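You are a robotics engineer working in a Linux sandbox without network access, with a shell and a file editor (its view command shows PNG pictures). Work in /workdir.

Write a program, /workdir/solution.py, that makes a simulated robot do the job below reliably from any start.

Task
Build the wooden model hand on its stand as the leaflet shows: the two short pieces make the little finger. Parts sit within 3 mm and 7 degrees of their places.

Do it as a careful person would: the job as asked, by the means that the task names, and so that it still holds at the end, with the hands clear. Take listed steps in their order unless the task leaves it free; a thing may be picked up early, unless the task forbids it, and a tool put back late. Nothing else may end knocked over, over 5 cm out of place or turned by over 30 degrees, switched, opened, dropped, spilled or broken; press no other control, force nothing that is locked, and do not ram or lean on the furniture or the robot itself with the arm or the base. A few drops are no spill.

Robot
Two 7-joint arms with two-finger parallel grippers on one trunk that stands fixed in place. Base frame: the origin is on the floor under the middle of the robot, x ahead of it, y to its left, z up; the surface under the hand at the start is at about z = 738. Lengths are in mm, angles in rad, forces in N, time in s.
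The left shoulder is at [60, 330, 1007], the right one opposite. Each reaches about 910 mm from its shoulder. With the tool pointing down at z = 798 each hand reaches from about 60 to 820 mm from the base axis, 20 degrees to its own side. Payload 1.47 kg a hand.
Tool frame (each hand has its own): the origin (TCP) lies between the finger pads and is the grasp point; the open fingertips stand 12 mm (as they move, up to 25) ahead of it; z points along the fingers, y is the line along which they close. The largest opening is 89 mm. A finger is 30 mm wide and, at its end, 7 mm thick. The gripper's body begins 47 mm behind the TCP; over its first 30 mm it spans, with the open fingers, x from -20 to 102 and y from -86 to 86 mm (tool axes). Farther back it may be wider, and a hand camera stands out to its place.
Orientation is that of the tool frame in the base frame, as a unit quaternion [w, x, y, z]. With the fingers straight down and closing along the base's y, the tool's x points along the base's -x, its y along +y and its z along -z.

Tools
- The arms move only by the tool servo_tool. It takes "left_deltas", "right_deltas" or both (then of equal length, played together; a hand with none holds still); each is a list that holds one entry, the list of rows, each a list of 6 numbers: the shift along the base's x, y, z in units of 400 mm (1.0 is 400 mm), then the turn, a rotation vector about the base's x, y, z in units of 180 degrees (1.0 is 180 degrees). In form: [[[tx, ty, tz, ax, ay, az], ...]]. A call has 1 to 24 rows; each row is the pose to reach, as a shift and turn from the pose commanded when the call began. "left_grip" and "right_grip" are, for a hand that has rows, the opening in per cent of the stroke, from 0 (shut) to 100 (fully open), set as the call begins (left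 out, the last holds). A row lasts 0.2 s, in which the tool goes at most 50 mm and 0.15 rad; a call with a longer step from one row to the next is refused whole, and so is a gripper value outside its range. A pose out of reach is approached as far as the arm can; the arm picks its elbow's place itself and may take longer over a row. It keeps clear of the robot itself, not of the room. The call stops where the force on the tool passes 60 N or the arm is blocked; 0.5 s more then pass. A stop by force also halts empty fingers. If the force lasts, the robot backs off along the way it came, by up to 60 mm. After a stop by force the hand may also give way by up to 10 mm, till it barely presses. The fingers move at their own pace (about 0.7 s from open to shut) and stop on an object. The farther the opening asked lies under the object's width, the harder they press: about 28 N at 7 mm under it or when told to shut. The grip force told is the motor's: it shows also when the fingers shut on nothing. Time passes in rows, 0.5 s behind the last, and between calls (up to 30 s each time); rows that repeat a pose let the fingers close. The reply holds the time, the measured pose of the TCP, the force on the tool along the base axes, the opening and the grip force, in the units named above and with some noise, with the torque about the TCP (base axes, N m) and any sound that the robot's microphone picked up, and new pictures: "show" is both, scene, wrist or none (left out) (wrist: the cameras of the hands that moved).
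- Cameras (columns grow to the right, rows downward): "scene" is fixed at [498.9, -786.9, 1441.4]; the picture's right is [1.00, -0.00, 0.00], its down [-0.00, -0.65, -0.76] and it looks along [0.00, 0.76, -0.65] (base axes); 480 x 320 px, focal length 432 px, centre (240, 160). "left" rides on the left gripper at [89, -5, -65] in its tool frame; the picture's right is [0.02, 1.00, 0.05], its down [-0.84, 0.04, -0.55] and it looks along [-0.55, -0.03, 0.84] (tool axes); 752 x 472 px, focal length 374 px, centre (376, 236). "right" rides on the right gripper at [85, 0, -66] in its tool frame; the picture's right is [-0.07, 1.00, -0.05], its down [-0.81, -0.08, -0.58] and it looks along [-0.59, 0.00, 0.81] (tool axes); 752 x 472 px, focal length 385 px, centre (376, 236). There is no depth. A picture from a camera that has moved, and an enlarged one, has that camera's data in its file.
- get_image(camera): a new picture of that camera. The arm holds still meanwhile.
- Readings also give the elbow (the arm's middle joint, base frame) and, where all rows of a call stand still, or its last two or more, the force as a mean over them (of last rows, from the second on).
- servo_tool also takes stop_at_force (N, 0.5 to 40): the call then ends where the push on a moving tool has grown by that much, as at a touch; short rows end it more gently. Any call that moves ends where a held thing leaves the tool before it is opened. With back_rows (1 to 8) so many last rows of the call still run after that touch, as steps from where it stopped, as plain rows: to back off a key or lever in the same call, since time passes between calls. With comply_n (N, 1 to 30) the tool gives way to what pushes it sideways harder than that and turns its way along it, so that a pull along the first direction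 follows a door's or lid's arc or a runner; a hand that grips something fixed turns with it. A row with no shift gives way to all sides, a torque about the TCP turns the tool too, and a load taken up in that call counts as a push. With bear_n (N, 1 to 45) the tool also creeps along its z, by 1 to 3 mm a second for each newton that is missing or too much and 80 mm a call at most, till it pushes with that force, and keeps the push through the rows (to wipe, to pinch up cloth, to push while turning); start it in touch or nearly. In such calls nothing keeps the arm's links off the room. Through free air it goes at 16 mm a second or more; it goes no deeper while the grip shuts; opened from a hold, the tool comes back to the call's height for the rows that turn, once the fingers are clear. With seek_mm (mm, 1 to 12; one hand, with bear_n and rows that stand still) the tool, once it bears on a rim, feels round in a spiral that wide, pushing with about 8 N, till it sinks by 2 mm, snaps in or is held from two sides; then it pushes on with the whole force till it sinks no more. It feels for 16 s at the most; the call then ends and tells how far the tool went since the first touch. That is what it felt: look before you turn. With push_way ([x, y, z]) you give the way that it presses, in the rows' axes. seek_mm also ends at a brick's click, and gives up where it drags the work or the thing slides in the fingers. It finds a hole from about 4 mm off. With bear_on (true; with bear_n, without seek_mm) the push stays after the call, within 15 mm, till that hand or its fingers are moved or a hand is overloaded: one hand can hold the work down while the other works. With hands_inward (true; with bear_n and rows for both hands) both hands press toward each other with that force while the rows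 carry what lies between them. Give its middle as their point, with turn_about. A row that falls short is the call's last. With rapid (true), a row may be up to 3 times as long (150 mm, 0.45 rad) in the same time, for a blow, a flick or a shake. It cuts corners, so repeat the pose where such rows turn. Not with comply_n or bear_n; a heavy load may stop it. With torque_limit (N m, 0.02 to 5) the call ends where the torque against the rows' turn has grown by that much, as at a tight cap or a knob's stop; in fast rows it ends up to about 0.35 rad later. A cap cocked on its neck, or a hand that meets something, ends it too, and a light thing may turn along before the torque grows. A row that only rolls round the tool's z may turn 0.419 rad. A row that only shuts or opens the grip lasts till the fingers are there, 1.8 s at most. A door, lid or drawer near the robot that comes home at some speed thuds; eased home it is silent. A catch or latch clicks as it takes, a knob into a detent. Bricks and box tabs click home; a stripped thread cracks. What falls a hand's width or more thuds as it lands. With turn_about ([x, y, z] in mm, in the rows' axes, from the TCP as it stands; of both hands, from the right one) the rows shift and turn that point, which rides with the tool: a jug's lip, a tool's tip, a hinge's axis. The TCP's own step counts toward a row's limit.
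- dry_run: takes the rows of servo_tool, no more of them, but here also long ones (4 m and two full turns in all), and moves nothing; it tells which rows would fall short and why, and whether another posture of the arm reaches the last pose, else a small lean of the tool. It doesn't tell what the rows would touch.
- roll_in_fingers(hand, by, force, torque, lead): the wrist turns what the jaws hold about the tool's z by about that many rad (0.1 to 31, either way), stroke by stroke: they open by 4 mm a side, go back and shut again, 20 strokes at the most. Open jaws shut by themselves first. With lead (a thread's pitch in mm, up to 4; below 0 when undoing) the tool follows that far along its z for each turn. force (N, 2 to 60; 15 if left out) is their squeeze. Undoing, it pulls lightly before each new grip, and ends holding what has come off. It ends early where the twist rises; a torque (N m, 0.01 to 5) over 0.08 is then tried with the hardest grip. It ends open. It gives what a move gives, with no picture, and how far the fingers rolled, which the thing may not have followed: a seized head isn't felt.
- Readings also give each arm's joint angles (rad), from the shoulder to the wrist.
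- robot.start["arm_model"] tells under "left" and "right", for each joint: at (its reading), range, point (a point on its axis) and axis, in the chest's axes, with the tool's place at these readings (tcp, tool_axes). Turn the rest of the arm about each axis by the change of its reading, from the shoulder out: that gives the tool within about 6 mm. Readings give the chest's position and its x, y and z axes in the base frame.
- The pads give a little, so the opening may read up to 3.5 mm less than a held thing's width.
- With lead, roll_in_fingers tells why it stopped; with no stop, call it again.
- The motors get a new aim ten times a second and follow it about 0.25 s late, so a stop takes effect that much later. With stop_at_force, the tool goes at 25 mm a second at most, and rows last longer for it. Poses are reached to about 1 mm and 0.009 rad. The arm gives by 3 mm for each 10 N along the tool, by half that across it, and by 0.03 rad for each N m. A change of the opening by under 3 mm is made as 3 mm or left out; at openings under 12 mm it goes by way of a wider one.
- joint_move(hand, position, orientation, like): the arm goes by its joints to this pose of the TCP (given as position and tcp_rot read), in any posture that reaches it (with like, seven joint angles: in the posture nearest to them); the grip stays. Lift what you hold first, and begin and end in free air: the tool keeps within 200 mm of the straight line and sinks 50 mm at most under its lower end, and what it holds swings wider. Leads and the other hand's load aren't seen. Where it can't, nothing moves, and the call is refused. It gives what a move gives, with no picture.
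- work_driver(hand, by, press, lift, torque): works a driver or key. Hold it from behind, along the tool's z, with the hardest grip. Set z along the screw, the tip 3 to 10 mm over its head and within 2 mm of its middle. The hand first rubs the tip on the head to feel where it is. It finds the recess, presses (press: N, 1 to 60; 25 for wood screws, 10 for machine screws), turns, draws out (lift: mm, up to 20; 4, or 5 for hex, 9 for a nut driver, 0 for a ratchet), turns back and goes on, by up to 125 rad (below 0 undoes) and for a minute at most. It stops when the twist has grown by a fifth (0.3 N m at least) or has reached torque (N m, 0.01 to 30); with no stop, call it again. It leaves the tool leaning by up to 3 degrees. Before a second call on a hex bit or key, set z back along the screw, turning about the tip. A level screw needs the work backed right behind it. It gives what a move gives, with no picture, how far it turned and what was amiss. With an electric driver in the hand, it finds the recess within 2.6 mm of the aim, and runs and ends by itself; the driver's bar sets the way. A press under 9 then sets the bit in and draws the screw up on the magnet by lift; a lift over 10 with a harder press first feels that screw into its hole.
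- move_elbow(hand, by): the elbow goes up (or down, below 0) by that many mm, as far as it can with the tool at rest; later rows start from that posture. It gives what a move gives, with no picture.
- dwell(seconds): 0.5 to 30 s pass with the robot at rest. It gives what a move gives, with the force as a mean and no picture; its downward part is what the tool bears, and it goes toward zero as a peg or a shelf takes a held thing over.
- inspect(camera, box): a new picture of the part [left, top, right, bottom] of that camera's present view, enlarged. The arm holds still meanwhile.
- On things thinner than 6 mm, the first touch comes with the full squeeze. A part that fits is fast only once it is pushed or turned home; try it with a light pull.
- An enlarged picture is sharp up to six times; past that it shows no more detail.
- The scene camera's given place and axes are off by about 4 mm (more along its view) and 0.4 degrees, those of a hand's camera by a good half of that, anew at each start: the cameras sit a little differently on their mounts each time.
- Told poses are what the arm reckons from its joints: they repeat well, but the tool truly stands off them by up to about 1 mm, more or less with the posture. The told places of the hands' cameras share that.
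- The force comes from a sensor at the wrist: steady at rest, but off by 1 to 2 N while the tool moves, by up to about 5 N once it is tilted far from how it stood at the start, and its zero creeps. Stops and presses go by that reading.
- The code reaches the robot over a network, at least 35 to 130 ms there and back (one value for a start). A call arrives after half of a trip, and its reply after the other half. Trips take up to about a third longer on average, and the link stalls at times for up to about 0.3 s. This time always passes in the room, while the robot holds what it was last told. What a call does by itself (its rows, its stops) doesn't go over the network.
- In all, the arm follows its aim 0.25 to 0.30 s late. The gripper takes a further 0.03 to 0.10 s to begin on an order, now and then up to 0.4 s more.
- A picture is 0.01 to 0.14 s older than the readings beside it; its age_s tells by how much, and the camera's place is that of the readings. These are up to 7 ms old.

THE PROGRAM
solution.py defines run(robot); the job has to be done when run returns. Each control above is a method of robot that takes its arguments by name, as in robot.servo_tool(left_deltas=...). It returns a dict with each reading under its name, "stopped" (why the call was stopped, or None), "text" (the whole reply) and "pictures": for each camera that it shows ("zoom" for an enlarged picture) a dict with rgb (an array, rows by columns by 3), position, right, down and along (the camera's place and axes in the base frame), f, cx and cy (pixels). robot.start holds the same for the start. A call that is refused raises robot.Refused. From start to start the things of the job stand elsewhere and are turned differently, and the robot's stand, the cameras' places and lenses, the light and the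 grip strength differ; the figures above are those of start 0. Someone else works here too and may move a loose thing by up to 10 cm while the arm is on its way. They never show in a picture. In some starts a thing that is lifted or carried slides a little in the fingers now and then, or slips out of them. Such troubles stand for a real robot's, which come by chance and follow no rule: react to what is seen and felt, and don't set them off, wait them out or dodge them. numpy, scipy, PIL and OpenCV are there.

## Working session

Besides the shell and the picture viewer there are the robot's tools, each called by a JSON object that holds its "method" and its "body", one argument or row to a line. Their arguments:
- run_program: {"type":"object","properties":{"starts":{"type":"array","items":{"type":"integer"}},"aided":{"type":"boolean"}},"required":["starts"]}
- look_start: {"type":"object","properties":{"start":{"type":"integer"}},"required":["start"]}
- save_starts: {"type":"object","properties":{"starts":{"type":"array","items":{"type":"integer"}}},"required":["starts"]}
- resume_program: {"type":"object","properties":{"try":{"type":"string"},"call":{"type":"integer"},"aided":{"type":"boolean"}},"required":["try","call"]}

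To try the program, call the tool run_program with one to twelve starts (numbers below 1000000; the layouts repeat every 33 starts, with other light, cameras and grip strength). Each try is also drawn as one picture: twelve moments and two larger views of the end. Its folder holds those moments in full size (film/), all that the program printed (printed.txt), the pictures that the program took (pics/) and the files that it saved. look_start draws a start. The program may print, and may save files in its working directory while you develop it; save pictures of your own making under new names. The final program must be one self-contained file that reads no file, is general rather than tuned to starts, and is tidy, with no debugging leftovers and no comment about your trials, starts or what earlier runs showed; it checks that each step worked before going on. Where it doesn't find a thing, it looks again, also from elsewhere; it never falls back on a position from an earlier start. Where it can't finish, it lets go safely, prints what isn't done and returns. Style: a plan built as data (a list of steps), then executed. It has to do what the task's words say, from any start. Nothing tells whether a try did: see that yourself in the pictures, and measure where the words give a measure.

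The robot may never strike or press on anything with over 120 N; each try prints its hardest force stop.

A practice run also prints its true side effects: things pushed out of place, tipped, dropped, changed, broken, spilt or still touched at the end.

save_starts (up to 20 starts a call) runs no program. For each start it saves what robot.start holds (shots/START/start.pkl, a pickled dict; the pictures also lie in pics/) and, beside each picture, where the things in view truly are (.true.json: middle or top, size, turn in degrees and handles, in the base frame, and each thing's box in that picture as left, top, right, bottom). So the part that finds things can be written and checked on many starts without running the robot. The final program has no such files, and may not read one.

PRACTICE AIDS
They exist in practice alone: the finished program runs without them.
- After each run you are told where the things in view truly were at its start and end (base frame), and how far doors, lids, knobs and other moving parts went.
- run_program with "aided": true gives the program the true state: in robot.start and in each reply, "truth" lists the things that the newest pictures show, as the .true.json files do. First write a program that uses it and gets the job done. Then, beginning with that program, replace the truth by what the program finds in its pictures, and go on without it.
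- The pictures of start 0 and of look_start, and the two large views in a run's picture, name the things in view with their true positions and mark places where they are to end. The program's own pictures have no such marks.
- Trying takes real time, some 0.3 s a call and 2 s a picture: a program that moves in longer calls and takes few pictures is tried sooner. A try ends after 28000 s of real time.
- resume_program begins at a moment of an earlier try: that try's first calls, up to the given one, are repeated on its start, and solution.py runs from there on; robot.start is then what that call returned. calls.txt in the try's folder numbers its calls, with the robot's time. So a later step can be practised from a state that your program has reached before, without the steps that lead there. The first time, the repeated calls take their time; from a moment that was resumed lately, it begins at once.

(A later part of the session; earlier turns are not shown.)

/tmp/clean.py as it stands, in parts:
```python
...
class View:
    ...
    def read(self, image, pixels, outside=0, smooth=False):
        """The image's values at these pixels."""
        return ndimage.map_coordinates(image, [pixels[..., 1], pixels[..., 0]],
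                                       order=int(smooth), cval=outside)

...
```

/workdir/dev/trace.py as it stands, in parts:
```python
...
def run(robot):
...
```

```bash
cd /workdir && cat src/g_bench.py
```

```text
# ----------------------------------------------- looking and moving about

EYE_HEIGHT = 1200.0
MAST = padded(np.linspace([-30, 0, 700], [-30, 0, 1700], 25), 60)

# Where the cameras go to look over the table and what they aim at, from its middle.
TOUR = [((-270, 260), (-190, 200)), ((-130, 200), (-30, 110)), ((110, 170), (120, 90)), ((150, 0), (150, 0)),
        ((-150, 0), (-40, 0)), ((-290, 60), (-240, 50)), ((-270, -150), (-190, -110)),
        ((-130, -200), (-20, -110)), ((130, -200), (130, -110))]
TOUR_SHIFTS = [(0, 0), (40, -90), (-40, 90), (70, 30), (-60, -50)]


class Bench:
    """Both arms, the cameras, and what is known of the things on the table."""

    def __init__(self, robot):
        self.link = Link(robot)
        self.arms = {name: Arm(self.link, name) for name in ("left", "right")}
        self.lenses = robot.start["pictures"]
        self.optics = Optics()
        for camera, picture in self.lenses.items():
            self.optics.balance(camera, picture["rgb"])
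        backdrop = Survey(3 * list(itertools.starmap(self.view, self.lenses.items())), TABLE_GUESS).backdrop()
        self.fixtures = np.vstack([MAST, backdrop[backdrop[:, 2] > TABLE_GUESS + 150]])
        self.table = EYE_HEIGHT - 160
        self.clutter = np.zeros((0, 4))
        self.stand = self.hand = self.inland = None
        self.loose, self.spots, self.mistakes, self.alarms = [], [], [], []
        self.shifts = itertools.cycle(TOUR_SHIFTS)
        eye, along = camera_pose(self.lenses["scene"])[:3, [3, 2]].T
        self.middle = (eye + along * (860 - eye[2]) / along[2])[:2] + [40, 0]
        self.parks = {}
        self.cameras = list(self.arms)

    @property
    def scale(self):
        return self.optics.scale

    @property
    def base(self):
        """What the next part goes onto."""
        return self.hand or self.stand

    def other(self, arm):
        return next(other for other in self.arms.values() if other is not arm)

    def parts(self):
        return [part for part in (self.stand, self.hand, *self.loose) if part]

    def view(self, camera, picture, point=None):
        """The picture as a view, in which the arms hide what they stand in front of."""
        view = View(picture, camera, self.optics)
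        depth = np.inf if point is None else view.project(point)[1]
        for arm in self.arms.values():
            beyond = np.zeros_like(view.hidden)
            for hull, margin in arm.hulls():
                if view.project(hull)[1].min() - margin < depth + 10:
                    far = margin < 5 and arm.beyond_grip(hull, view.pose[:3, 3])
                    view.paint(beyond if far else view.hidden, hull, margin)
            held = view.cover(arm.held.solids(self.scale) if arm.held else [], 4)
            view.hidden |= beyond | held if point is None else beyond & ~held
        return view

    def picture(self, camera):
        picture = self.link.call("get_image", camera=camera)["pictures"][camera]
        self.optics.balance(camera, picture["rgb"])
        return self.view(camera, picture)

    def close_up(self, camera, point, radius):
        """An enlarged view of what lies around a point, in a list that is empty if it is out of sight."""
        lens, arm = self.lenses[camera], self.arms.get(camera)
        local = carry(inverse(arm.pose @ arm.mount if arm else camera_pose(lens)), point)
        size = np.array(lens["rgb"].shape[1::-1])
        pixel = [lens["cx"], lens["cy"]] + lens["f"] * local[:2] / local[2]
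        if local[2] < 40 or np.any(pixel < 0) or np.any(pixel > size):
            return []
        half = size / 2 * np.clip(2 * radius * lens["f"] / local[2] / size[1], 1 / 6, 0.95)
        pixel = np.clip(pixel, half, size - half)
        box = [round(v) for v in (*pixel - half, *pixel + half)]
        return [self.view(camera, self.link.call("inspect", camera=camera, box=box)["pictures"]["zoom"], point)]

    def close_ups(self, point, radius, arm=None):
        """Enlarged views from all cameras; places count as the camera of this arm sees them."""
        views = [view for camera in self.cameras for view in self.close_up(camera, point, radius)]
        for view in views:
            view.doubt = 0.2 if arm and view.camera == arm.name else 1.5
        return views

    def room(self, arm, without=None, others=None, clouds=()):
        """What the arm must keep clear of; the other arm counts as parked, or in these postures."""
        other = self.other(arm)
        clouds = [self.clutter, self.fixtures, padded(other.shoulder + np.outer(range(0, 300, 50), -Z), 80), *clouds]
        clouds += [padded(part.points(SKIN, self.scale), 0) for part in self.parts() if part is not without]
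        for joints in others or [self.parks.get(other, other.joints)]:
            hand = carry(other.frames(joints)[0], [[0, 0, 20], [0, 0, -50], [0, 0, -130], [85, 0, -90]])
            clouds += [padded(other.skeleton(joints), 80), padded(hand, 80)]
        return Room(self.table, clouds)

    def travel(self, arm, joints):
        """Brings the arm to a posture on a free way; a posture that it cannot get to is shunned for a while."""
        move, rotvec = between(arm.pose, arm.frames(joints)[0])
        if np.linalg.norm(move) < 3 and np.linalg.norm(rotvec) < 0.03:
            return
        room = self.room(arm, others=[self.other(arm).joints])
        route = first(room.route(arm, joints, arm.held and self.scale * BOX[arm.held.kind], least) for least in (15, 6))
        arm.shunned.append(joints)
        if not route:
            raise Setback(f"the {arm.name} arm has no free way")
        for posture in route:
            arm.swing(posture)
        arm.shunned.pop()

    def retire(self, arm):
        """Parks the arm; if the other one bars its way, that one is parked first."""
        try:
            self.travel(arm, self.parks[arm])
        except Setback:
            for each in (self.other(arm), arm):
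                self.travel(each, self.parks[each])

    def visit(self, arm, joints):
        """Travels with one arm while the other one watches from its parking place."""
        self.retire(self.other(arm))
        self.travel(arm, joints)

    def visited(self, arm, tools):
        """Visits one of these poses, if it can; tells if the arm got there."""
        for joints in itertools.islice(self.room(arm).postures(arm, tools), 2):
            with contextlib.suppress(Setback):
                self.visit(arm, joints)
                return True
        return False

    def park(self):
        for arm in self.parks:
            self.retire(arm)

    def aim_parks(self, target):
        """Parks the hands at the sides, looking at the target, clear of it and of the scene camera's view."""
        beam = padded(np.linspace(self.lenses["scene"]["position"], target + 60 * Z, 40), 70)
        above = padded(np.linspace(target, target + 500 * Z, 11), 170)
        for arm in self.arms.values():
            tools = [tool for x, y in ((430, 470), (340, 470), (400, 380), (580, 440), (360, 300))
                     for tool in arm.lookouts(np.array([x, 30 + y * arm.side, EYE_HEIGHT]), target)]
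            options = (joints for clouds in ([above, beam], [above], [])
                       for joints in self.room(arm, clouds=clouds).postures(arm, tools))
            self.parks[arm] = next(options, self.parks.get(arm, arm.joints))

    def watch(self, arm, point, others=None):
        """Sends an idle arm to look at a point from across the palm or the grip; tells if it got there."""
        holder = self.other(arm)
        y = (holder.pose if holder.held else self.base.pose)[:3, 1]
        x = np.cross(y, Z)
        y = y * np.sign(y @ (arm.shoulder - point))
        tools = (arm.aimed(point + length * unit(side * y + skew * x + rise * Z), point, roll)
                 for skew in (0, 0.5, -0.5, 1, -1) for side in (1, -1) for rise in (0.5, 0.9)
                 for length in (280, 360) for roll in (0, 1.2, -1.2, 2.4, -2.4))
        for joints in itertools.islice(self.room(arm, others=others).postures(arm, tools), 3):
            with contextlib.suppress(Setback):
                self.travel(arm, joints)
                return True
        return False

    def tour(self):
        """Whole pictures of the table from many sides; each tour goes by other places."""
        middle = np.clip(self.middle, [520, -200], [620, 330])
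        if not self.stand:
            for arm in self.arms.values():
                arm.slide(nudged(arm.pose, max(0, EYE_HEIGHT - 95 - arm.pose[2, 3]) * Z), 40)
                arm.set_opening(14)
            self.aim_parks(np.r_[middle, TABLE_GUESS])
        middle = middle + next(self.shifts)
        self.park()
        views = [self.picture(name) for name in self.arms]
        for eye, target in sorted(TOUR, key=lambda stop: middle[1] + stop[0][1] <= 0):
            arm = self.arms["left" if middle[1] + eye[1] > 0 else "right"]
            if self.visited(arm, arm.lookouts(np.r_[middle + eye, EYE_HEIGHT], np.r_[middle + target, TABLE_GUESS])):
                views.append(self.picture(arm.name))
        return views

    def near_views(self, arm, point):
        """Views of a place from close by, with the hand turned three ways."""
        outward = turn(heading(point - arm.shoulder) * Z)
        views = []
        for yaw, pitches in ((1.3, (0, 0.4, 0.8)), (0, (1.2, 1.4)), (-1.3, (0, 0.4, 0.8))):
            if self.visited(arm, (shift(point) @ outward @ turn(-pitch * Y) @ turn(yaw * Z) @ turn(np.pi * X)
                                  @ shift(-carry(arm.mount, length * (Z - 0.12 * Y)))
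                                  for length in (230, 300, 400) for pitch in pitches)):
                views += self.close_up(arm.name, point, 70)
        return views

    def examine(self, point):
        """Near views of a place, by the nearest free hand."""
        arm = min(self.arms.values(), key=lambda arm: (bool(arm.held), np.linalg.norm(point - arm.shoulder)))
        return self.near_views(arm, point) + self.close_up(self.other(arm).name, point, 70)

    def calibrate(self, views):
        """Measures the table's height, the kit's size and the cameras' seats on the stand."""
        stand = Survey(views, table_height(views, TABLE_GUESS)).likeliest_stand()
        spread, unknown = [20, 20, 6, 1e-4, 1e-4, 0.5], ("scale", "left", "right")
        fit([stand], views, spread, (7, 6, 5, 4, 3, 3, 2, 2), calibrate=unknown)
        self.table = stand.pose[2, 3]
        self.clutter = Survey(views, self.table).clutter()
        middle = stand.middle(self.scale)
        self.aim_parks(middle)
        views = views + [view for arm in self.arms.values() for view in self.near_views(arm, middle)]
        fit([stand], views, spread, (5, 4, 3, 2, 2, 1.5, 1.5), calibrate=unknown)
        if stand.support < 0.45 or abs(self.scale - 1) > 0.15:
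            self.optics.reset()
            raise Setback("the stand could not be measured")
        self.stand = stand

    def calibrate_scene(self):
        """Takes the fixed camera into use if its true direction can be found from the parts."""
        self.cameras = list(self.arms)
        views = self.close_up("scene", self.stand.middle(self.scale), 130)
        parts = [part.copy() for part in self.parts()[:2]]
        for tilt in sorted(lattice([-2, -2], [2, 2], 1) * 0.008, key=np.linalg.norm) if views else ():
            self.optics.trim["scene"] = np.r_[0, 0, 0, tilt, 0]
            fit(parts, views, FIXED, (12, 9, 7, 5, 3, 2, 1.5), calibrate=["scene"])
            if max(part.support for part in parts) > 0.55:
                self.cameras.append("scene")
                return
        self.optics.trim["scene"] = np.zeros(6)

    def find_tenon(self):
        """Turns the stand's pose to where its tenon fits the close-ups best."""
        views = self.close_ups(carry(self.stand.pose, 45 * Z), 45)
        tries = [Part("stand", self.stand.pose @ spin) for spin in spins(16)[:8]]
        for part in tries:
            fit([part], views, UPRIGHT, (3, 2, 1.5, 1), self.loose)
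        self.stand = max(tries, key=lambda part: part.support)

    def find_stand(self):
        """Looks over the table and finds the stand and what is built on it; returns the survey."""
        views = self.tour()
        if not self.stand:
            self.calibrate(views)
        survey = Survey(views, self.table)
        self.stand = survey.confirmed(survey.likeliest_stand())
        self.hand = survey.find_hand(self.stand, self.base.built)
        if self.hand:
            self.stand.pose = self.hand.pose @ shift(-self.scale * SEATS["wrist"][:3, 3])
            survey.accept(self.hand)
        survey.accept(self.stand)
        self.aim_parks(self.stand.middle(self.scale))
        self.park()
        return survey

    def find_loose(self, survey, wanted):
        """Finds the wanted parts on the table, and all else that is in the way."""
        former, self.loose = self.loose, []
        if "palm" in wanted:
            self.loose.append(survey.find_palm())
            survey.accept(self.loose[0])
        self.clutter = survey.clutter()
        pieces = [kind for kind in wanted if kind in PIECES]
        self.loose += survey.find_pieces(pieces, self.examine, former, self.mistakes)
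        self.clutter, self.spots, self.inland = survey.clutter(), survey.free_spots(), survey.inland
        self.park()
        self.calibrate_scene()
        if not self.hand:
            self.find_tenon()

    def gone(self, part, views):
        """Whether these views show no wood at the part's place, and close-ups no outline of it."""
        shown = (view.wood_shown(part.points(INSIDE, self.scale)) for view in views)
        if max((votes[votes != 0].mean() for votes in shown if np.mean(votes != 0) > 0.6), default=1) > -0.2:
            return False
        part = part.copy()
        fit([part], self.close_ups(*part.sphere(self.scale)), STEADY, (2.5, 1.5, 1))
        return part.support < SEEN

    def check_unmoved(self):
        """Makes sure that the parts are still in their places; a place that was checked in a survey since is left out."""
        views = [self.picture(name) for name in self.arms]
        for part in self.parts():
            if all(distance(part.pose, pose) > 4 for pose in self.alarms) and self.gone(part, views):
                self.alarms.append(part.pose)
                raise Setback(f"the {part.kind} is no longer where it was")
```

```bash
cd /workdir && cat mk.sh; cat dev/trace.py; cat dev/lib.py; cat dev/t12.py; cat dev/fault.py
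```

```text
cd /workdir; cat src/[a-h]_*.py dev/trace.py > solution.py && python3 -c "import solution" && wc -l solution.py


# ---- dev tracing (not part of the final program)
import pickle as _pk, time as _tm, traceback as _tb
np.set_printoptions(precision=2, suppress=True, linewidth=200)
_run, _fit, _B, _REC, _TRUE, _N = run, fit, [], [], {}, [0]
def _wrap(cls, name, after=None, before=None):
    f = getattr(cls, name)
    def g(self, *a, **k):
        if before: before(self, *a, **k)
        r = f(self, *a, **k)
        if after: after(self, r, *a, **k)
        return r
    setattr(cls, name, g)
def _p(*a): print(f"[{_N[0]} t{_B[0].link.readings['time']:.0f} c{_tm.process_time():.0f}]", *a, flush=True)
def _called(self, r, control, **k):
    _N[0] += 1
    if r.get('stopped'): _p('  STOP', control, k.get('stop_at_force'), r['stopped'])
    if k.get('seek_mm'): _p('  SEEK', [l for l in r['text'].split('\n') if ':' not in l[:25]])
    for l in r['text'].split('\n'):
        if 'sound' in l or 'heard' in l: _p('  SOUND', l)
_wrap(Link, 'call', _called)
_call = Link.call
def _call2(self, control, **k):
    try: return _call(self, control, **k)
    except Setback as e:
        _p('  REFUSED', e, *([k['hand'], self.readings[k['hand'] + '_position'], self.readings[k['hand'] + '_joint angles'], np.array(k['position']), np.array(k['like'])] if control == 'joint_move' else [])); raise
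Link.call = _call2
_wrap(Bench, '__init__', lambda s, r, *a: _B.append(s))
def _viewed(s, v, camera, picture, point=None):
    v.n = _N[0]; v.gain = s.optics.gains[camera].copy()
_wrap(Bench, 'view', _viewed)
def _pack(v): return dict(camera=v.camera, n=v.n, told=v.told, f=v.f, middle=v.middle, jpg=cv2.imencode('.png' if _N[0] < 0 else '.jpg', v.rgb, [1, 98, 7, 0x111111])[1], hidden=cv2.imencode('.png', v.hidden)[1], gain=v.gain, doubt=v.doubt)
_SEENV = {}
def fit(parts, views, spread=UPRIGHT, reaches=(6, 4, 2.5, 1.5, 1), around=(), calibrate=()):
    import sys
    if not views: return _p('  NO VIEWS')
    who = sys._getframe(1).f_code.co_name
    if who == 'fitted': who = 'sight' if reaches[0] == 7 else 'sits'
    pp = lambda ps: [(p.kind, p.pose.copy(), [s.name for s in p.built], p.support) for p in ps]
    before = pp(parts); op = views[0].optics; o0 = (op.scale, {k: v.copy() for k, v in op.trim.items()})
    _fit(parts, views, spread, reaches, around, calibrate)
    for v in views:
        if v.n not in _SEENV: _SEENV[v.n] = _pack(v)
    if who == 'match' and reaches[0] == 7: return
    _REC.append(dict(n=_N[0], who=who, before=before, after=pp(parts), around=pp([p for p in around if p not in parts]), views=[v.n for v in views], slack=[v.slack for v in views], spread=spread, reaches=reaches, calibrate=calibrate, optics=o0))
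    if who == 'match': return parts[0].support > .45 and _p('  near', ''.join(v.camera[0] for v in views), parts[0].kind, parts[0].middle(op.scale).round(), parts[0].upright, '%.2f' % parts[0].support)
    if who == 'find_tenon' or who == 'identify' and reaches[0] < 8 and parts[0].support < .6: return
    if who == 'sight' and spread[0] is not STEADY: who = 'slid'
    if who == 'slid' and parts[0].support < .55: return
    _p(' ', who, ''.join(v.camera[0] for v in views), *[f"{p.kind} {p.support:.2f} e{p.evidence:.0f} d{between(b[1], p.pose)[0].round(1)} r{np.degrees(between(b[1], p.pose)[1]).round(1)}" for p, b in zip(parts, before)], *([round(op.scale, 3), op.trim['scene'] * [1, 1, 1, 1e3, 1e3, 1e3]] if calibrate == ['scene'] else []))
def _state(s):
    pp = lambda p: p and (p.kind, p.pose.copy(), [t.name for t in p.built], p.support)
    return dict(n=_N[0], who='state', readings={k: v for k, v in s.link.readings.items() if k != 'pictures'}, table=s.table, clutter=np.float32(s.clutter), fixtures=s.fixtures, spots=s.spots, stand=pp(s.stand), hand=pp(s.hand), loose=[pp(p) for p in s.loose],
                parks={a.name: j for a, j in s.parks.items()}, optics=(s.scale, {k: v.copy() for k, v in s.optics.trim.items()}), held={a.name: (pp(a.held), tuple(a.grip)) for a in s.arms.values() if a.held})
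_wrap(Bench, 'tour', lambda s, r: _REC.append(dict(n=_N[0], who='tour', views=[v.n for v in r])) or [_SEENV.setdefault(v.n, _pack(v)) for v in r])
_wrap(Bench, 'watch', lambda s, r, arm, *a: _p('  watch', arm.name, r, arm.pose[:3, 3].round()))
_wrap(Bench, 'find_loose', lambda s, r, sv, w: _p('SURVEY table %.1f' % s.table, *[f"\n     {p.kind} {p.middle(s.scale).round()} up {p.pose[2,2]:.1f} yaw {np.degrees(heading(p.pose[:, 0])):.0f} m{p.merit:.2f} s{p.support:.2f}" for p in s.parts()]))
def _gr(t): return f"tcp{t[:3,3].round(1)} z{t[:3,2].round(2)}"
_wrap(Builder, 'choose', lambda s, m, step: _p('CHOOSE', step.name, m.arm.name, m.part.pose[:3, 3].round(), f"cost {m.grip.cost:.1f}+{m.take.cost:.1f}+{m.give.cost:.1f}", _gr(m.grip.tool), 'to', m.give.tool[:3, 3].round()), lambda s, step: _REC.append(_state(s)))
_wrap(Builder, 'deliver', None, lambda s, arm, step: _REC.append(_state(s)))
_wrap(Builder, 'put', None, lambda s, arm, reach, step=None: _p(' PUT', step and step.name, f"open {arm.opening - arm.grip.width:.1f} cost {reach.cost:.1f}", _gr(reach.tool), 'x', reach.tool[:3, 0].round(1)))
_wrap(Builder, 'press_home', lambda s, r, arm, goal, up, pin: _p('  home', np.array(misfit(arm.held.pose, goal, up)), s.link.readings[arm.name + '_ft_force']), lambda s, arm, goal, up, pin: _p('  above', np.array(misfit(arm.held.pose, goal, up)), s.link.readings[arm.name + '_ft_force']))
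def _noted(s, part, step):
    m, r = between(part.pose, aligned(part, s.base.seat(step, s.scale), False)); _p('  NOTE %.1f mm %.1f deg' % (np.linalg.norm(m), np.degrees(np.linalg.norm(r))))
_wrap(Builder, 'note', None, _noted)
def run(robot):
    try:
        _run(robot)
    except Exception:
        print('CRASH', _tb.format_exc())
    _p('END')
    start = {**robot.start, 'pictures': {n: {**p, 'rgb': np.zeros(p['rgb'].shape[:2] + (0,))} for n, p in robot.start['pictures'].items()}}
    _pk.dump((start, _REC, _SEENV), open('rec.pkl', 'wb'))
    print('\n' * 3000)
import glob,sys,time
sys.path.insert(0,'/workdir/dev')
for f in sorted(glob.glob('/workdir/src/[a-y]_*.py')): exec(compile(open(f).read(),f,'exec'))
from pk import *; from sheet import sheet; from tab import load
np.set_printoptions(precision=2,suppress=True,linewidth=170)
KIND={'wrist stand':'stand','wooden palm':'palm','thick thumb':'thumb','long finger joint':'long joint','short finger joint':'short joint','long fingertip':'long tip','short fingertip':'short tip'}
def true_part(t):
    P=shift([*t['centre'][:2],t['foot_top_z'][0]])@turn(Z*np.radians(t['yaw']))
    if 'palm' in t['name']: P=P@shift(X*7.9*t['size'][2]/95)
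    return Part(KIND[t['name']],P)
def overlay(v,parts,around=(),k=1):
    o=cv2.resize(np.ascontiguousarray(v.rgb[...,::-1]),None,fx=k,fy=k,interpolation=cv2.INTER_CUBIC)
    for p in parts:
        e=v.edges(p,v.surroundings(p,[*parts,*around]),1.2)
        if e is None: continue
        for (x,y),g,r,t in zip(v.project(e.points)[0],e.gap,e.grain,e.trust):
            cv2.circle(o,(int(((x+.5)*k-.5)*16),int(((y+.5)*k-.5)*16)),14,((255,60,0) if t>.5 else (255,255,0)) if t and abs(g)<0.4+0.8*r else (0,0,255),-1,cv2.LINE_AA,4)
    return o
class _R: pass
def survey_data(L):
    S=pickle.load(open(glob.glob(f'/workdir/runs/01[1-4]_start{132+L}/survey.pkl')[0],'rb'))
    r=_R(); r.start={**S[0][2],'pictures':{n:p for n,p,_ in S[:3]}}
    link=Link(r); arms={n:Arm(link,n) for n in('left','right')}; op=Optics(); views=[]; T={}
    for n,p,rd in S:
        link.readings=rd; op.balance(n,p['rgb']); v=View(p,n,op)
        for a in arms.values():
            for h,m in a.hulls(): v.paint(v.hidden,h,m)
        views.append(v)
        for t in rd.get('truth') or []:
            if 'centre' in t: T[(t['name'],round(t['centre'][0]/15),round(t['centre'][1]/15))]=t
    U=[]
    for t in T.values():
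        if not any(u['name']==t['name'] and np.linalg.norm(np.subtract(u['centre'],t['centre']))<12 for u in U): U.append(t)
    return views,U,arms
def crops(views,parts,r=70,size=150,around=()):
    out=[]
    for v in views:
        px,d=v.project(parts[0].middle(v.optics.scale)); h=r*v.f/d; k=size/2/h
        if d<20 or k>8: out.append(np.zeros((size,size,3),np.uint8)); continue
        o=overlay(v,parts,around,k); hid=cv2.resize(v.hidden,o.shape[1::-1])>0; o[hid]=o[hid]//2+np.uint8([60,0,60])
        out.append(cv2.warpAffine(o,np.float32([[1,0,size/2-px[0]*k],[0,1,size/2-px[1]*k]]),(size,size)))
    return out
STEP={s.name:s for s in PLAN}
class Rec:
    def __init__(s,run):
        s.dir=sorted(glob.glob(f'/workdir/runs/{run}' if '_' in str(run) else f'/workdir/runs/*_start{run}'))[-1]; s.start,s.recs,s.V=pickle.load(open(s.dir+'/rec.pkl','rb'))
    def at(s,n,who=None): return [r for r in s.recs if r['n']==n and (r['who']==who if who else r['who'] not in('state','tour'))]
    def optics(s,r): op=Optics(); op.scale=r['optics'][0]; op.trim={k:v.copy() for k,v in r['optics'][1].items()}; return op
    def view(s,n,op):
        d=s.V[n]; op.gains[d['camera']]=d['gain']; T=d['told']
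        v=View(dict(rgb=cv2.imdecode(d['jpg'],1),position=T[:3,3],right=T[:3,0],down=T[:3,1],along=T[:3,2],f=d['f'],cx=d['middle'][0]+.5,cy=d['middle'][1]+.5),d['camera'],op)
        v.hidden=cv2.imdecode(d['hidden'],0); v.doubt=d['doubt']; return v
    def part(s,t):
        if not t: return None
        p=Part(t[0],t[1].copy(),[STEP[n] for n in t[2]]); p.support=t[3]; return p
    def builder(s,r):
        rb=_R(); rb.start={**s.start,'pictures':{n:{**p,'rgb':np.zeros(p['rgb'].shape[:2]+(3,),np.uint8)} for n,p in s.start['pictures'].items()}}
        b=Builder(rb); b.link.readings=r['readings']; b.optics=s.optics(r); b.fixtures=r.get('fixtures',b.fixtures); b.table,b.clutter,b.spots=r['table'],r['clutter'],r['spots']
        b.stand,b.hand,b.loose=s.part(r['stand']),s.part(r['hand']),[s.part(p) for p in r['loose']]; b.parks={b.arms[n]:j for n,j in r['parks'].items()}
        for n,(p,g) in r['held'].items(): b.arms[n].held,b.arms[n].grip=s.part(p),Grip(*g)
        return b
def shade(v,o): h=cv2.resize(v.hidden,o.shape[1::-1])>0; o[h]=o[h]//2+np.uint8([60,0,60]); return o
def world(L):
    R=Rec.__new__(Rec); R.start,r=pickle.load(open(f'/workdir/dev/worlds/{L}.pkl','rb')); return R.builder(r)
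def plan_view(b,size=250):
    im=np.zeros((400,520,3),np.uint8); at=lambda p:(int((620-p[1])/2.4),int((1100-p[0])/2.4))
    for p in b.clutter[np.argsort(b.clutter[:,2])]:
        h=p[2]-b.table
        if p[3]<40: cv2.circle(im,at(p),1,(120,120,120) if p[3]>10 else (255,120,0) if p[3]==2 else (0,int(max(0,255-1.6*h)),255),-1)
    for q in b.parts():
        for p in q.points(SKIN,b.scale)[::3]: cv2.circle(im,at(p),1,(255,255,255),-1)
    for p in b.spots: cv2.circle(im,at(p),5,(0,255,0),2)
    return im
# dry runs on shuffled worlds: t12.py FROM TO
exec(open('/workdir/dev/sim.py').read().split("if __name__")[0])
def base_world(L):
    f=f'/workdir/dev/worlds/n{L}.pkl'
    if not os.path.exists(f):
        R=Rec(363+L); st=[r for r in R.recs if r['who']=='state'][0]; t=[r for r in R.recs if r['who']=='tour'][0]; op=R.optics(st)
        S=Survey([R.view(n,op) for n in t['views']],st['table']); b=R.builder(st)
        bare=((S.ground[...,MAT]>0.5)|((S.space_around(b.parts())<45)&~S.boards&ndimage.binary_dilation(S.inland,iterations=7)))&~S.under_leaflets()
        bare|=S.space_around([b.stand])<20
        pickle.dump((R.start,st,S.inland,bare),open(f,'wb'))
    R=Rec.__new__(Rec); R.start,st,inland,bare=pickle.load(open(f,'rb')); b=R.builder(st); b.inland=inland
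    return b,bare
def shuffled(seed):
    rng=np.random.default_rng(seed); b,bare=base_world(seed%33); s=b.scale
    space=ndimage.distance_transform_edt(bare)*CELL; b.clutter=b.clutter[np.linalg.norm(b.clutter[:,:2]-b.stand.pose[:2,3],axis=1)>64]
    low=b.clutter[b.clutter[:,2]<b.table+60]
    rad=lambda k:{'stand':56,'palm':50}.get(k,10)*s
    things=[b.stand]+b.loose; pieces=[p for p in b.loose if p.kind in PIECES]
    for p,k in zip(pieces,rng.permutation([p.kind for p in pieces])):
        p.kind=str(k); p.pose=shift(p.pose[:3,3] if p.upright else np.r_[p.pose[:2,3],b.table])
    pos={p:(carry(p.pose,-8*X)[:2] if p.kind=='palm' else p.pose[:2,3]) for p in things}; R_={p:rad(p.kind) for p in things}; lying=set()
    for p in things:
        if p.pose[2,3]>b.table+6: continue
        lie=p.kind in PIECES and rng.random()<.03
        for _ in range(60):
            q=pos[p]+rng.normal(0,120 if rng.random()<.2 else 45,2); r=R_[p] if not lie else HEIGHT[p.kind]/2*s
            if cells_at(space,q[None])[0]>r+6 and np.linalg.norm(low[:,:2]-q,axis=1).min()>r+10 and all(np.linalg.norm(q-pos[o])>r+R_[o]+14 for o in things if o is not p) and min(np.linalg.norm(q-a.shoulder[:2]) for a in b.arms.values())<(780 if p.kind=='stand' else 840):
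                pos[p]=q; R_[p]=r
                if lie: lying.add(p)
                break
        p.pose=shift(np.r_[pos[p],b.table])@turn(rng.uniform(0,6.28)*Z)@(shift(8*X) if p.kind=='palm' else lying_poses(p.kind,s,1)[0] if p in lying else np.eye(4))
    S=Survey.__new__(Survey); S.optics=b.optics; S.leaflets=[]; S.table=b.table; S.ground=np.zeros(GRID_SIZE+(4,)); S.ground[...,MAT]=bare&(S.space_around(things)>3)
    b.spots=S.free_spots(); return b
if __name__=='__main__':
    for seed in (range(int(sys.argv[1]),int(sys.argv[2]),int(sys.argv[3])) if sys.argv[1]!='-' else map(int,sys.argv[2:])): print(seed,dry(shuffled(seed)),flush=True)
# ---- dev only: lets parts fall on purpose, to practise the recovery
_rng, _plan, _put = [None], {}, Builder.put
def _faulty(self, arm, reach, step):
    if _rng[0] is None:
        r = _rng[0] = np.random.default_rng(int(abs(self.link.robot.start['left_position'][1]) * 10))
        for k in FAULTS(r): _plan[PLAN[k].name] = r.choice(KINDS)
        _p('FAULTS', _plan)
    how = _plan.pop(step.name, None) if step else None
    if how == 'letgo':
        self.visit(arm, reach.loaded); self.let_go(arm); raise Setback('test let go')
    if how:
        if how == 'late': self.visit(arm, reach.loaded); arm.slide(nudged(arm.pose, np.r_[_rng[0].normal(0, 10, 2), 15]))
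        if how == 'early': arm.slide(nudged(arm.pose, 30 * Z, _rng[0].normal(0, .2, 3)))
        _p('DROP', how, arm.pose[:3, 3]); arm.set_opening(arm.grip.width + 6); arm.set_opening(0)
    return _put(self, arm, reach, step)
Builder.put = _faulty
FAULTS = lambda r: [0, *r.choice(range(1, 10), 2, replace=False)]
KINDS = ['late', 'early', 'early', 'late', 'letgo']
ACTIONS_PER_STEP = 12
```

```bash
cd /workdir && sh mk.sh
```

```text
2227 solution.py
```

{"method": "resume_program", "body": {
  "try": "034_start503",
  "call": 74
}}

```text
start 503: the program crashed; ended at 161 s after 0 calls; force stops 0; side effects: none; picture: runs/035_start503/film.png
truly, at the start (base frame, mm): wrist stand middle [660.0, -107.0, 774.0], turned -62.0 degrees; wooden palm middle [756.0, -295.0, 790.0], turned 5.0 degrees; long finger joint middle [506.0, -30.0, 767.0], turned 146.0 degrees; long fingertip middle [538.0, -108.0, 768.0], turned -131.0 degrees; long finger joint middle [440.0, -141.0, 767.0], turned -160.0 degrees; long fingertip middle [600.0, -180.0, 768.0], turned 32.0 degrees; long finger joint middle [514.0, 69.0, 778.0], turned -161.0 degrees; long fingertip middle [520.0, 140.0, 768.0], turned 106.0 degrees; short finger joint middle [578.0, 175.0, 762.0], turned 87.0 degrees; short fingertip middle [552.0, -289.0, 762.0], turned 166.0 degrees; thick thumb middle [607.0, -234.0, 771.0], turned 155.0 degrees; peg board middle [448.0, 22.0, 754.0], turned -46.0 degrees; peep sight middle [700.0, -444.0, 766.0], turned 22.0 degrees; grooved post middle [796.0, -406.0, 828.0], turned -35.0 degrees; grooved post middle [832.0, -355.0, 828.0], turned -35.0 degrees; leaflet middle [809.0, 134.0, 876.0], turned -54.0 degrees
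truly, at the end (base frame, mm): wrist stand middle [660.0, -107.0, 774.0], turned -62.0 degrees; wooden palm middle [678.0, -408.0, 759.0], turned -95.0 degrees; long finger joint middle [506.0, -30.0, 767.0], turned 146.0 degrees; long fingertip middle [538.0, -108.0, 768.0], turned -131.0 degrees; long finger joint middle [440.0, -141.0, 767.0], turned -160.0 degrees; long fingertip middle [600.0, -180.0, 768.0], turned 32.0 degrees; long finger joint middle [514.0, 69.0, 778.0], turned -161.0 degrees; long fingertip middle [520.0, 140.0, 768.0], turned 106.0 degrees; short finger joint middle [578.0, 175.0, 762.0], turned 87.0 degrees; short fingertip middle [552.0, -289.0, 762.0], turned 166.0 degrees; thick thumb middle [607.0, -234.0, 771.0], turned 155.0 degrees; door lever middle [664.0, 654.0, 1026.0], turned to -0.0 degrees (shut 0.0, open 40.0)
truly, parts that move: door lever turns from 0 (shut) to 40 (open) degrees: -0 at the start, -0 to -0 on the way, -0 at the end
CRASH Traceback (most recent call last):
  File "solution.py", line 2221, in run
    _run(robot)
    ~~~~^^^^^^^
  File "solution.py", line 2148, in run
    builder = Builder(robot)
  File "solution.py", line 2163, in g
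    r = f(self, *a, **k)
  File "solution.py", line 1414, in __init__
    self.arms = {name: Arm(self.link, name) for name in ("left", "right")}
                       ~~~^^^^^^^^^^^^^^^^^
  File "solution.py", line 622, in __init__
    self.mount = inverse(self.pose) @ camera_pose(start["pictures"][name])
                                                  ~~~~~~~~~~~~~~~~~^^^^^^
KeyError: 'left'

Traceback (most recent call last):
  File "solution.py", line 2224, in run
    _p('END')
    ~~^^^^^^^
  File "solution.py", line 2167, in _p
    def _p(*a): print(f"[{_N[0]} t{_B[0].link.readings['time']:.0f} c{_tm.process_time():.0f}]", *a, flush=True)
                                   ~~^^^
IndexError: list index out of range
```

```bash
cd /workdir && python3 - <<'E'
s=open('dev/trace.py').read()
s=s.replace("""def run(robot):
    try:
""","""def run(robot):
    if len(robot.start['pictures']) < 3:
        robot.start['pictures'] = {n: robot.get_image(camera=n)['pictures'][n] for n in ('scene', 'left', 'right')}
    try:
""")
open('dev/trace.py','w').write(s)
E
sh mk.sh
```

```text
2229 solution.py
```

{"method": "resume_program", "body": {
  "try": "034_start503",
  "call": 74
}}

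```text
start 503: the program ran to its end; ended at 1769 s after 753 calls; force stops 0; side effects: none; picture: runs/036_start503/film.png
truly, at the start (base frame, mm): wrist stand middle [660.0, -107.0, 774.0], turned -62.0 degrees; wooden palm middle [756.0, -295.0, 790.0], turned 5.0 degrees; long finger joint middle [506.0, -30.0, 767.0], turned 146.0 degrees; long fingertip middle [538.0, -108.0, 768.0], turned -131.0 degrees; long finger joint middle [440.0, -141.0, 767.0], turned -160.0 degrees; long fingertip middle [600.0, -180.0, 768.0], turned 32.0 degrees; long finger joint middle [514.0, 69.0, 778.0], turned -161.0 degrees; long fingertip middle [520.0, 140.0, 768.0], turned 106.0 degrees; short finger joint middle [578.0, 175.0, 762.0], turned 87.0 degrees; short fingertip middle [552.0, -289.0, 762.0], turned 166.0 degrees; thick thumb middle [607.0, -234.0, 771.0], turned 155.0 degrees; peg board middle [448.0, 22.0, 754.0], turned -46.0 degrees; peep sight middle [700.0, -444.0, 766.0], turned 22.0 degrees; grooved post middle [796.0, -406.0, 828.0], turned -35.0 degrees; grooved post middle [832.0, -355.0, 828.0], turned -35.0 degrees; leaflet middle [809.0, 134.0, 876.0], turned -54.0 degrees
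truly, at the end (base frame, mm): wrist stand middle [660.0, -107.0, 774.0], turned -62.0 degrees; wooden palm middle [663.0, -113.0, 833.0], turned 118.0 degrees; long finger joint middle [655.0, -98.0, 885.0], turned -139.0 degrees; long fingertip middle [655.0, -98.0, 918.0], turned -57.0 degrees; long finger joint middle [665.0, -116.0, 888.0], turned -73.0 degrees; long fingertip middle [665.0, -116.0, 922.0], turned -180.0 degrees; long finger joint middle [675.0, -134.0, 884.0], turned -110.0 degrees; long fingertip middle [674.0, -134.0, 918.0], turned 135.0 degrees; short finger joint middle [646.0, -80.0, 873.0], turned 44.0 degrees; short fingertip middle [646.0, -80.0, 895.0], turned -90.0 degrees; thick thumb middle [690.0, -163.0, 843.0], turned 109.0 degrees; door lever middle [664.0, 654.0, 1026.0], turned to -0.0 degrees (shut 0.0, open 40.0)
truly, parts that move: door lever turns from 0 (shut) to 40 (open) degrees: -0 at the start, -0 to -0 on the way, -0 at the end
```

```bash
cd /workdir && grep -v '^$' runs/036_start503/printed.txt | grep -v -E "^     (long|short|thumb)|near " | cut -c1-230 | head -120
```

```text
[31 t198 c6]   calibrate lrlllrrrrrr stand 0.84 e892 d[ 1.8 -1.5 -7.8] r[  0.   -0.  -13.1]
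[47 t228 c9]   calibrate lrlllrrrrrrlllrrr stand 0.80 e1602 d[-1.8  3.   3.2] r[ 0.  -0.  -1.8]
[55 t277 c60]   calibrate_scene s stand 0.84 e121 d[ 0. -0.  0.] r[-0. -0.  0.] palm 0.00 e0 d[0. 0. 0.] r[0. 0. 0.] 0.939 [ 1.04  1.18 -0.59  2.65  2.76  1.57]
[58 t277 c61] SURVEY table 741.6 
     stand [ 660. -107.  775.] up 1.0 yaw -63 m0.00 s0.60 
     palm [ 687. -418.  759.] up -0.1 yaw -95 m1.04 s0.71 
palm: no grip on the palm is in reach
[84 t328 c119]   calibrate_scene s stand 0.75 e97 d[ 0. -0.  0.] r[-0. -0. -0.] palm 0.00 e0 d[0. 0. 0.] r[0. 0. 0.] 0.939 [ 0.86  1.74 -0.88  1.59  2.6  -0.34]
[87 t328 c119] SURVEY table 741.6 
     stand [ 660. -108.  774.] up 1.0 yaw -60 m0.00 s0.66 
     palm [ 687. -419.  758.] up -0.1 yaw -95 m1.03 s0.69 
palm: no grip on the palm is in reach
[112 t409 c176]   calibrate_scene s stand 0.84 e123 d[ 0. -0.  0.] r[-0. -0.  0.] palm 0.00 e0 d[0. 0. 0.] r[0. 0. 0.] 0.939 [ 0.96  0.93 -0.46  2.73  2.76  0.61]
[115 t409 c176] SURVEY table 741.6 
     stand [ 660. -107.  775.] up 1.0 yaw 117 m0.00 s0.62 
     palm [ 687. -419.  758.] up -0.1 yaw -95 m1.04 s0.72 
palm: no grip on the palm is in reach
[139 t492 c237]   calibrate_scene s stand 0.78 e104 d[-0. -0.  0.] r[-0.  0. -0.] palm 0.00 e0 d[0. 0. 0.] r[0. 0. 0.] 0.939 [ 0.88  0.9  -0.35  1.32  2.53 -1.13]
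[142 t492 c238] SURVEY table 741.6 
     stand [ 660. -107.  774.] up 1.0 yaw 118 m0.00 s0.60 
     palm [ 687. -418.  759.] up -0.1 yaw -95 m1.05 s0.73 
palm: no grip on the palm is in reach
[170 t580 c297]   calibrate_scene s stand 0.83 e120 d[ 0. -0.  0.] r[-0. -0.  0.] palm 0.00 e0 d[0. 0. 0.] r[0. 0. 0.] 0.939 [ 0.86  1.26 -0.71  1.95  3.12  0.75]
[173 t580 c297] SURVEY table 741.6 
     stand [ 660. -107.  775.] up 1.0 yaw -63 m0.00 s0.60 
     palm [ 687. -419.  758.] up -0.1 yaw -95 m1.04 s0.70 
palm: no grip on the palm is in reach
[198 t661 c352]   calibrate_scene s stand 0.84 e122 d[-0. -0.  0.] r[-0.  0. -0.] palm 0.00 e0 d[0. 0. 0.] r[0. 0. 0.] 0.939 [ 0.89  1.03 -0.75  2.14  2.51 -1.33]
[201 t661 c353] SURVEY table 741.6 
     stand [ 660. -107.  775.] up 1.0 yaw 118 m0.00 s0.60 
     palm [ 687. -418.  759.] up -0.1 yaw -95 m1.04 s0.71 
palm: no grip on the palm is in reach
[227 t744 c414]   calibrate_scene s stand 0.83 e121 d[ 0. -0.  0.] r[-0. -0.  0.] palm 0.00 e0 d[0. 0. 0.] r[0. 0. 0.] 0.939 [ 0.85  2.   -0.69  1.89  2.86  0.78]
[230 t744 c415] SURVEY table 741.6 
     stand [ 660. -108.  774.] up 1.0 yaw -63 m0.00 s0.62 
     palm [ 687. -419.  759.] up -0.1 yaw -95 m1.03 s0.69 
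[230 t744 c433] CHOOSE palm right [ 723. -421.  762.] cost 0.6+0.9+0.9 tcp[ 13.    8.5 -13.5] z[ 0.13 -0.9  -0.41] to [ 734. -435.  772.]
[235 t802 c433]   STOP servo_tool 6 stopped in row 15 (right hand): the force on the tool changed by as much as was asked; the commanded pose now lies on the row's line, as far along as the tool got
palm: the palm had to be pushed into the open
[262 t842 c469]   calibrate_scene s stand 0.84 e123 d[ 0. -0. -0.] r[-0. -0. -0.] palm 0.00 e0 d[0. 0. 0.] r[0. 0. 0.] 0.939 [ 1.07  0.57 -0.77  2.46  2.43 -0.25]
[265 t842 c470] SURVEY table 741.6 
     stand [ 660. -107.  775.] up 1.0 yaw 117 m0.00 s0.61 
     palm [ 679. -415.  758.] up -0.1 yaw -96 m1.05 s0.72 
palm: no grip on the palm is in reach
[289 t925 c527]   calibrate_scene s stand 0.84 e123 d[ 0. -0.  0.] r[-0. -0.  0.] palm 0.00 e0 d[0. 0. 0.] r[0. 0. 0.] 0.939 [ 0.89  1.43 -0.17  2.26  2.66  0.73]
[292 t925 c528] SURVEY table 741.6 
     stand [ 660. -107.  774.] up 1.0 yaw -63 m0.00 s0.61 
     palm [ 680. -415.  758.] up -0.1 yaw -96 m1.09 s0.75 
palm: no grip on the palm is in reach
[319 t1009 c581]   calibrate_scene s stand 0.82 e118 d[ 0. -0.  0.] r[-0. -0.  0.] palm 0.00 e0 d[0. 0. 0.] r[0. 0. 0.] 0.939 [ 0.81  1.85 -0.66  2.37  3.28  1.14]
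[322 t1009 c581] SURVEY table 741.6 
     stand [ 660. -107.  774.] up 1.0 yaw -63 m0.00 s0.60 
     palm [ 680. -416.  758.] up -0.1 yaw -96 m1.05 s0.70 
[322 t1009 c598] CHOOSE palm right [ 715. -419.  761.] cost 0.9+0.4+0.4 tcp[ 10.5   9.7 -26.7] z[ 0.69 -0.65 -0.33] to [ 740. -432.  774.]
palm: the palm had to be pushed into the open
[356 t1114 c640]   calibrate_scene s stand 0.85 e124 d[ 0. -0.  0.] r[-0. -0.  0.] palm 0.00 e0 d[0. 0. 0.] r[0. 0. 0.] 0.939 [ 1.04  1.17 -0.19  2.33  2.66  0.1 ]
[359 t1114 c640] SURVEY table 741.6 
     stand [ 660. -107.  775.] up 1.0 yaw -63 m0.00 s0.60 
     palm [ 630. -410.  759.] up -0.1 yaw -79 m1.05 s0.73 
[359 t1114 c656] CHOOSE palm right [ 665. -403.  763.] cost 7.8+2.5+0.8 tcp[-10.3  12.7  99.8] z[-0.   -0.97 -0.26] to [ 654. -122.  887.]
[365 t1168 c656]   identify lr palm 0.75 e210 d[-0.7  3.2  0.8] r[ 0.3 -0.3 -0. ]
[367 t1173 c656]   STOP servo_tool 8 stopped in row 15 (right hand): the force on the tool changed by as much as was asked; the commanded pose now lies on the row's line, as far along as the tool got
palm: the hand met something on its way to the palm
[395 t1215 c698]   calibrate_scene s stand 0.76 e97 d[ 0. -0.  0.] r[-0. -0.  0.] palm 0.00 e0 d[0. 0. 0.] r[0. 0. 0.] 0.939 [ 0.9   1.63 -0.75  1.3   2.79 -0.46]
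[398 t1215 c699] SURVEY table 741.6 
     stand [ 660. -108.  774.] up 1.0 yaw -59 m0.00 s0.64 
     palm [ 631. -411.  759.] up -0.1 yaw -79 m1.05 s0.73 
[398 t1215 c727] CHOOSE palm right [ 666. -404.  763.] cost 8.0+1.0+2.6 tcp[-10.3  15.7  95.8] z[-0. -1. -0.] to [ 522. -212.  837.]
[404 t1281 c727]   identify lr palm 0.83 e256 d[-1.   3.9  0.7] r[ 0.7 -0.6  0.1]
[407 t1286 c727]   grasp r palm 0.83 e35 d[-0.9  0.9  0.7] r[ 0.1 -0.3  0.3]
[408 t1288 c727]   STOP servo_tool 2.5 stopped in row 9 (right hand): the force on the tool changed by as much as was asked; the commanded pose now lies on the row's line, as far along as the tool got
[413 t1292 c727]   sight lrs palm 0.75 e184 d[ 0.2 -0.5 -0.2] r[-0.1  0.5 -0.5]
[413 t1292 c727]   slid lrs palm 0.75 e187 d[ 0.9 -1.3 -0.7] r[-0.1  0.6 -0.8]
[413 t1292 c744]  PUT None open 0.1 cost 0.9 tcp[ 521.4 -215.5  836. ] z[-0.  1. -0.] x [-0.  0.  1.]
[413 t1292 c744]   REFUSED joint_move was refused: it found no way there; nothing moved right [568.2, -407.5, 853.0] [-0.155, 0.222, -0.002, 2.15, 0.03, 0.653, 2.773] [ 483.4  -259.16  861.56] [-0.27  0.37  0.01  2.08  0.87  1.4  
[418 t1318 c744]   sight ls palm 0.87 e139 d[-0.  0. -0.] r[0.1 0.1 0.1]
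[423 t1323 c745]   sight lrs palm 0.85 e206 d[-0.2  0.1 -0. ] r[ 0.1 -0.1 -0.1]
[427 t1324 c745]   sight lrs palm 0.83 e199 d[-0.3  0.1 -0. ] r[0.1 0.1 0. ]
[427 t1324 c745]   above [0.17 3.72 0.01] [-0.4, 0.3, -0.1]
[429 t1328 c745]   STOP servo_tool 3 stopped in row 5 (right hand): the force on the tool changed by as much as was asked; the commanded pose now lies on the row's line, as far along as the tool got
[429 t1328 c745]   home [0.6  3.22 0.01] [-0.7, 0.4, 0.7]
[431 t1331 c761] CHOOSE palm right [ 512. -196.  742.] cost 0.0+0.0+1.2 tcp[ 0.   0.  59.4] z[ 0.  0. -1.] to [ 660. -108.  845.]
[439 t1354 c762]   identify lrs palm 0.85 e472 d[ 0.1 -1.3  1.5] r[-0.  0.  0.]
[442 t1359 c762]   grasp r palm 0.73 e102 d[-0.6  0.3  0.7] r[-0. -0.  0.]
[444 t1364 c777]  PUT palm open -0.1 cost 1.2 tcp[ 659.7 -108.2  844.5] z[ 0.  0. -1.] x [ 0.5 -0.9  0. ]
[448 t1381 c778]   sight lrs palm 0.61 e120 d[-0.2 -0.6 -0.1] r[0.2 0.1 0.3] stand 0.81 e301 d[-0.4  0.6  1.3] r[-0.   0.1 -3.3]
[448 t1381 c778]   slid lrs palm 0.62 e123 d[-0.3 -2.   0.2] r[0.2 0.1 0.5] stand 0.82 e307 d[-0.5 -0.3  1.5] r[-0.   0.1 -3.5]
[451 t1394 c783]   watch left True [ 498. -183.  848.]
[454 t1394 c783]   sight lrs palm 0.75 e188 d[-0.1 -0.5 -0.2] r[ 0.2 -0.   0. ] stand 0.83 e288 d[-0.5  0.6  1.6] r[-0.1  0.  -1.9]
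[454 t1394 c784]   slid lrs palm 0.75 e192 d[-0.3 -1.4 -0.3] r[ 0.2 -0.   0.3] stand 0.83 e283 d[-0.5 -0.1  1.4] r[-0.1  0.  -1.6]
[454 t1394 c784]   slid lrs palm 0.75 e191 d[-0.3 -1.4  7.6] r[ 0.2 -0.   0.3] stand 0.83 e287 d[-0.5 -0.1  1.3] r[-0.1  0.  -1.7]
[459 t1401 c786]   sight lrs palm 0.69 e153 d[-0.2 -0.1 -0. ] r[-0.   0.1  0.1] stand 0.76 e177 d[-0.1 -0.   0.1] r[-0.1  0.  -0. ]
[459 t1401 c787]   slid lrs palm 0.70 e155 d[-0.4 -0.3 -0.1] r[-0.1  0.2  0.2] stand 0.76 e178 d[-0.2 -0.1  0. ] r[-0.1  0.  -0. ]
[459 t1401 c789]   above [ 0.51 18.52  0.01] [-0.3, 0.2, -0.4]
[461 t1410 c789]   home [ 0.44 -0.08  0.01] [-1.7, -0.5, 3.0]
[466 t1413 c790]   sits lrs palm 0.83 e386 d[ 0.1 -0.5 -0.3] r[ 0.3 -0.1  0.4] stand 0.92 e244 d[ 0.1 -0.6 -0.1] r[ 0.2 -0.1 -0.4]
[466 t1413 c790]   NOTE 0.4 mm 0.1 deg
[466 t1413 c790] CHOOSE thumb right [ 608. -235.  745.] cost 0.1+0.0+0.5 tcp[-0.6  0.  40.7] z[ 0.34 -0.   -0.94] to [ 694. -168.  855.]
[477 t1428 c792]   identify lrs thumb 0.86 e153 d[-1.2  1.6  0.5] r[-0.  0.  0.]
[477 t1428 c792]   identify lrs thumb 0.86 e153 d[ 0.  -0.   0.2] r[-0.  0.  0.]
[480 t1433 c792]   grasp r thumb 0.93 e62 d[0.  0.5 0.1] r[-0. -0.  0.]
[482 t1437 c792]  PUT thumb open -0.7 cost 0.6 tcp[ 692.7 -168.1  854.8] z[ 0.    0.34 -0.94] x [ 0.8 -0.5 -0.2]
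[486 t1439 c793]   sight lrs thumb 0.78 e37 d[-0.2 -0.2 -0.1] r[-0.  -0.1 -0.1] palm 0.71 e167 d[ 0.9 -0.3  0.2] r[-0.   0.1 -0.1]
[491 t1444 c793]   sight lrs thumb 0.86 e32 d[-0.3 -0.2 -0.1] r[0.1 0.  0. ] palm 0.77 e122 d[0.  0.6 0.1] r[ 0.  -0.1 -0.1]
[491 t1444 c793]   above [ 0.53 15.04  0.  ] [-0.1, 0.0, 0.5]
[493 t1449 c793]   home [ 0.26 -0.25  0.  ] [0.6, -1.8, 2.9]
[498 t1453 c794]   sits lrs thumb 0.66 e59 d[-2.   0.1 -0.6] r[1.3 2.  0.8] palm 0.60 e88 d[-1.4  0.4 -1. ] r[-0.   0.1  0. ]
[500 t1459 c794]   watch left True [ 530. -198.  925.]
[503 t1459 c795]   sits lrs thumb 0.76 e104 d[-2.1 -0.9  0.1] r[1.1 2.2 1. ] palm 0.68 e114 d[-1.2 -0.1 -0.7] r[-0.3  0.4  0.1]
[503 t1459 c795]   NOTE 1.7 mm 2.4 deg
[503 t1459 c795] CHOOSE index finger's joint right [514.  67. 755.] cost 0.3+0.0+0.4 tcp[-9.1  0.  36.8] z[ 0.64 -0.   -0.77] to [ 675. -143.  898.]
[513 t1471 c796]   identify lrs long joint 0.96 e122 d[-1.7  2.7  0. ] r[-0.  0. -0.]
[513 t1471 c796]   identify lrs long joint 0.96 e121 d[ 0.  0. -0.] r[-0.  0. -0.]
[516 t1476 c796]   grasp r long joint 0.79 e40 d[-0.2 -0.8  0.8] r[ 0. -0. -0.]
[518 t1480 c797]  PUT index finger's joint open -0.2 cost 0.4 tcp[ 675.2 -141.5  897.3] z[ 0.    0.64 -0.77] x [0.  0.8 0.6]
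[523 t1485 c797]   sight lrs long joint 0.70 e44 d[0.2 0.2 0. ] r[-0.2  0.5  0. ] palm 0.78 e267 d[ 0.6  0.5 -1.1] r[ 0.3 -0.2  0. ]
[523 t1485 c798]   slid lrs long joint 0.71 e44 d[0.2 0.2 1.6] r[-2.1  0.4  0. ] palm 0.77 e265 d[0.9 0.5 0.1] r[ 0.3 -0.2 -0. ]
[523 t1485 c798]   slid lrs long joint 0.71 e43 d[0.3 7.1 0.1] r[12.6  0.1 -0.1] palm 0.77 e262 d[0.8 0.5 0.1] r[ 0.3 -0.2 -0. ]
[528 t1492 c800]   sight lrs long joint 0.77 e50 d[ 0.2  0.2 -0. ] r[-0.1  0.5  0. ] palm 0.70 e153 d[-0.1  0.2  0.4] r[0.  0.  0.1]
[528 t1492 c800]   above [ 0.73 14.4   0.01] [-0.1, 0.0, 0.6]
```

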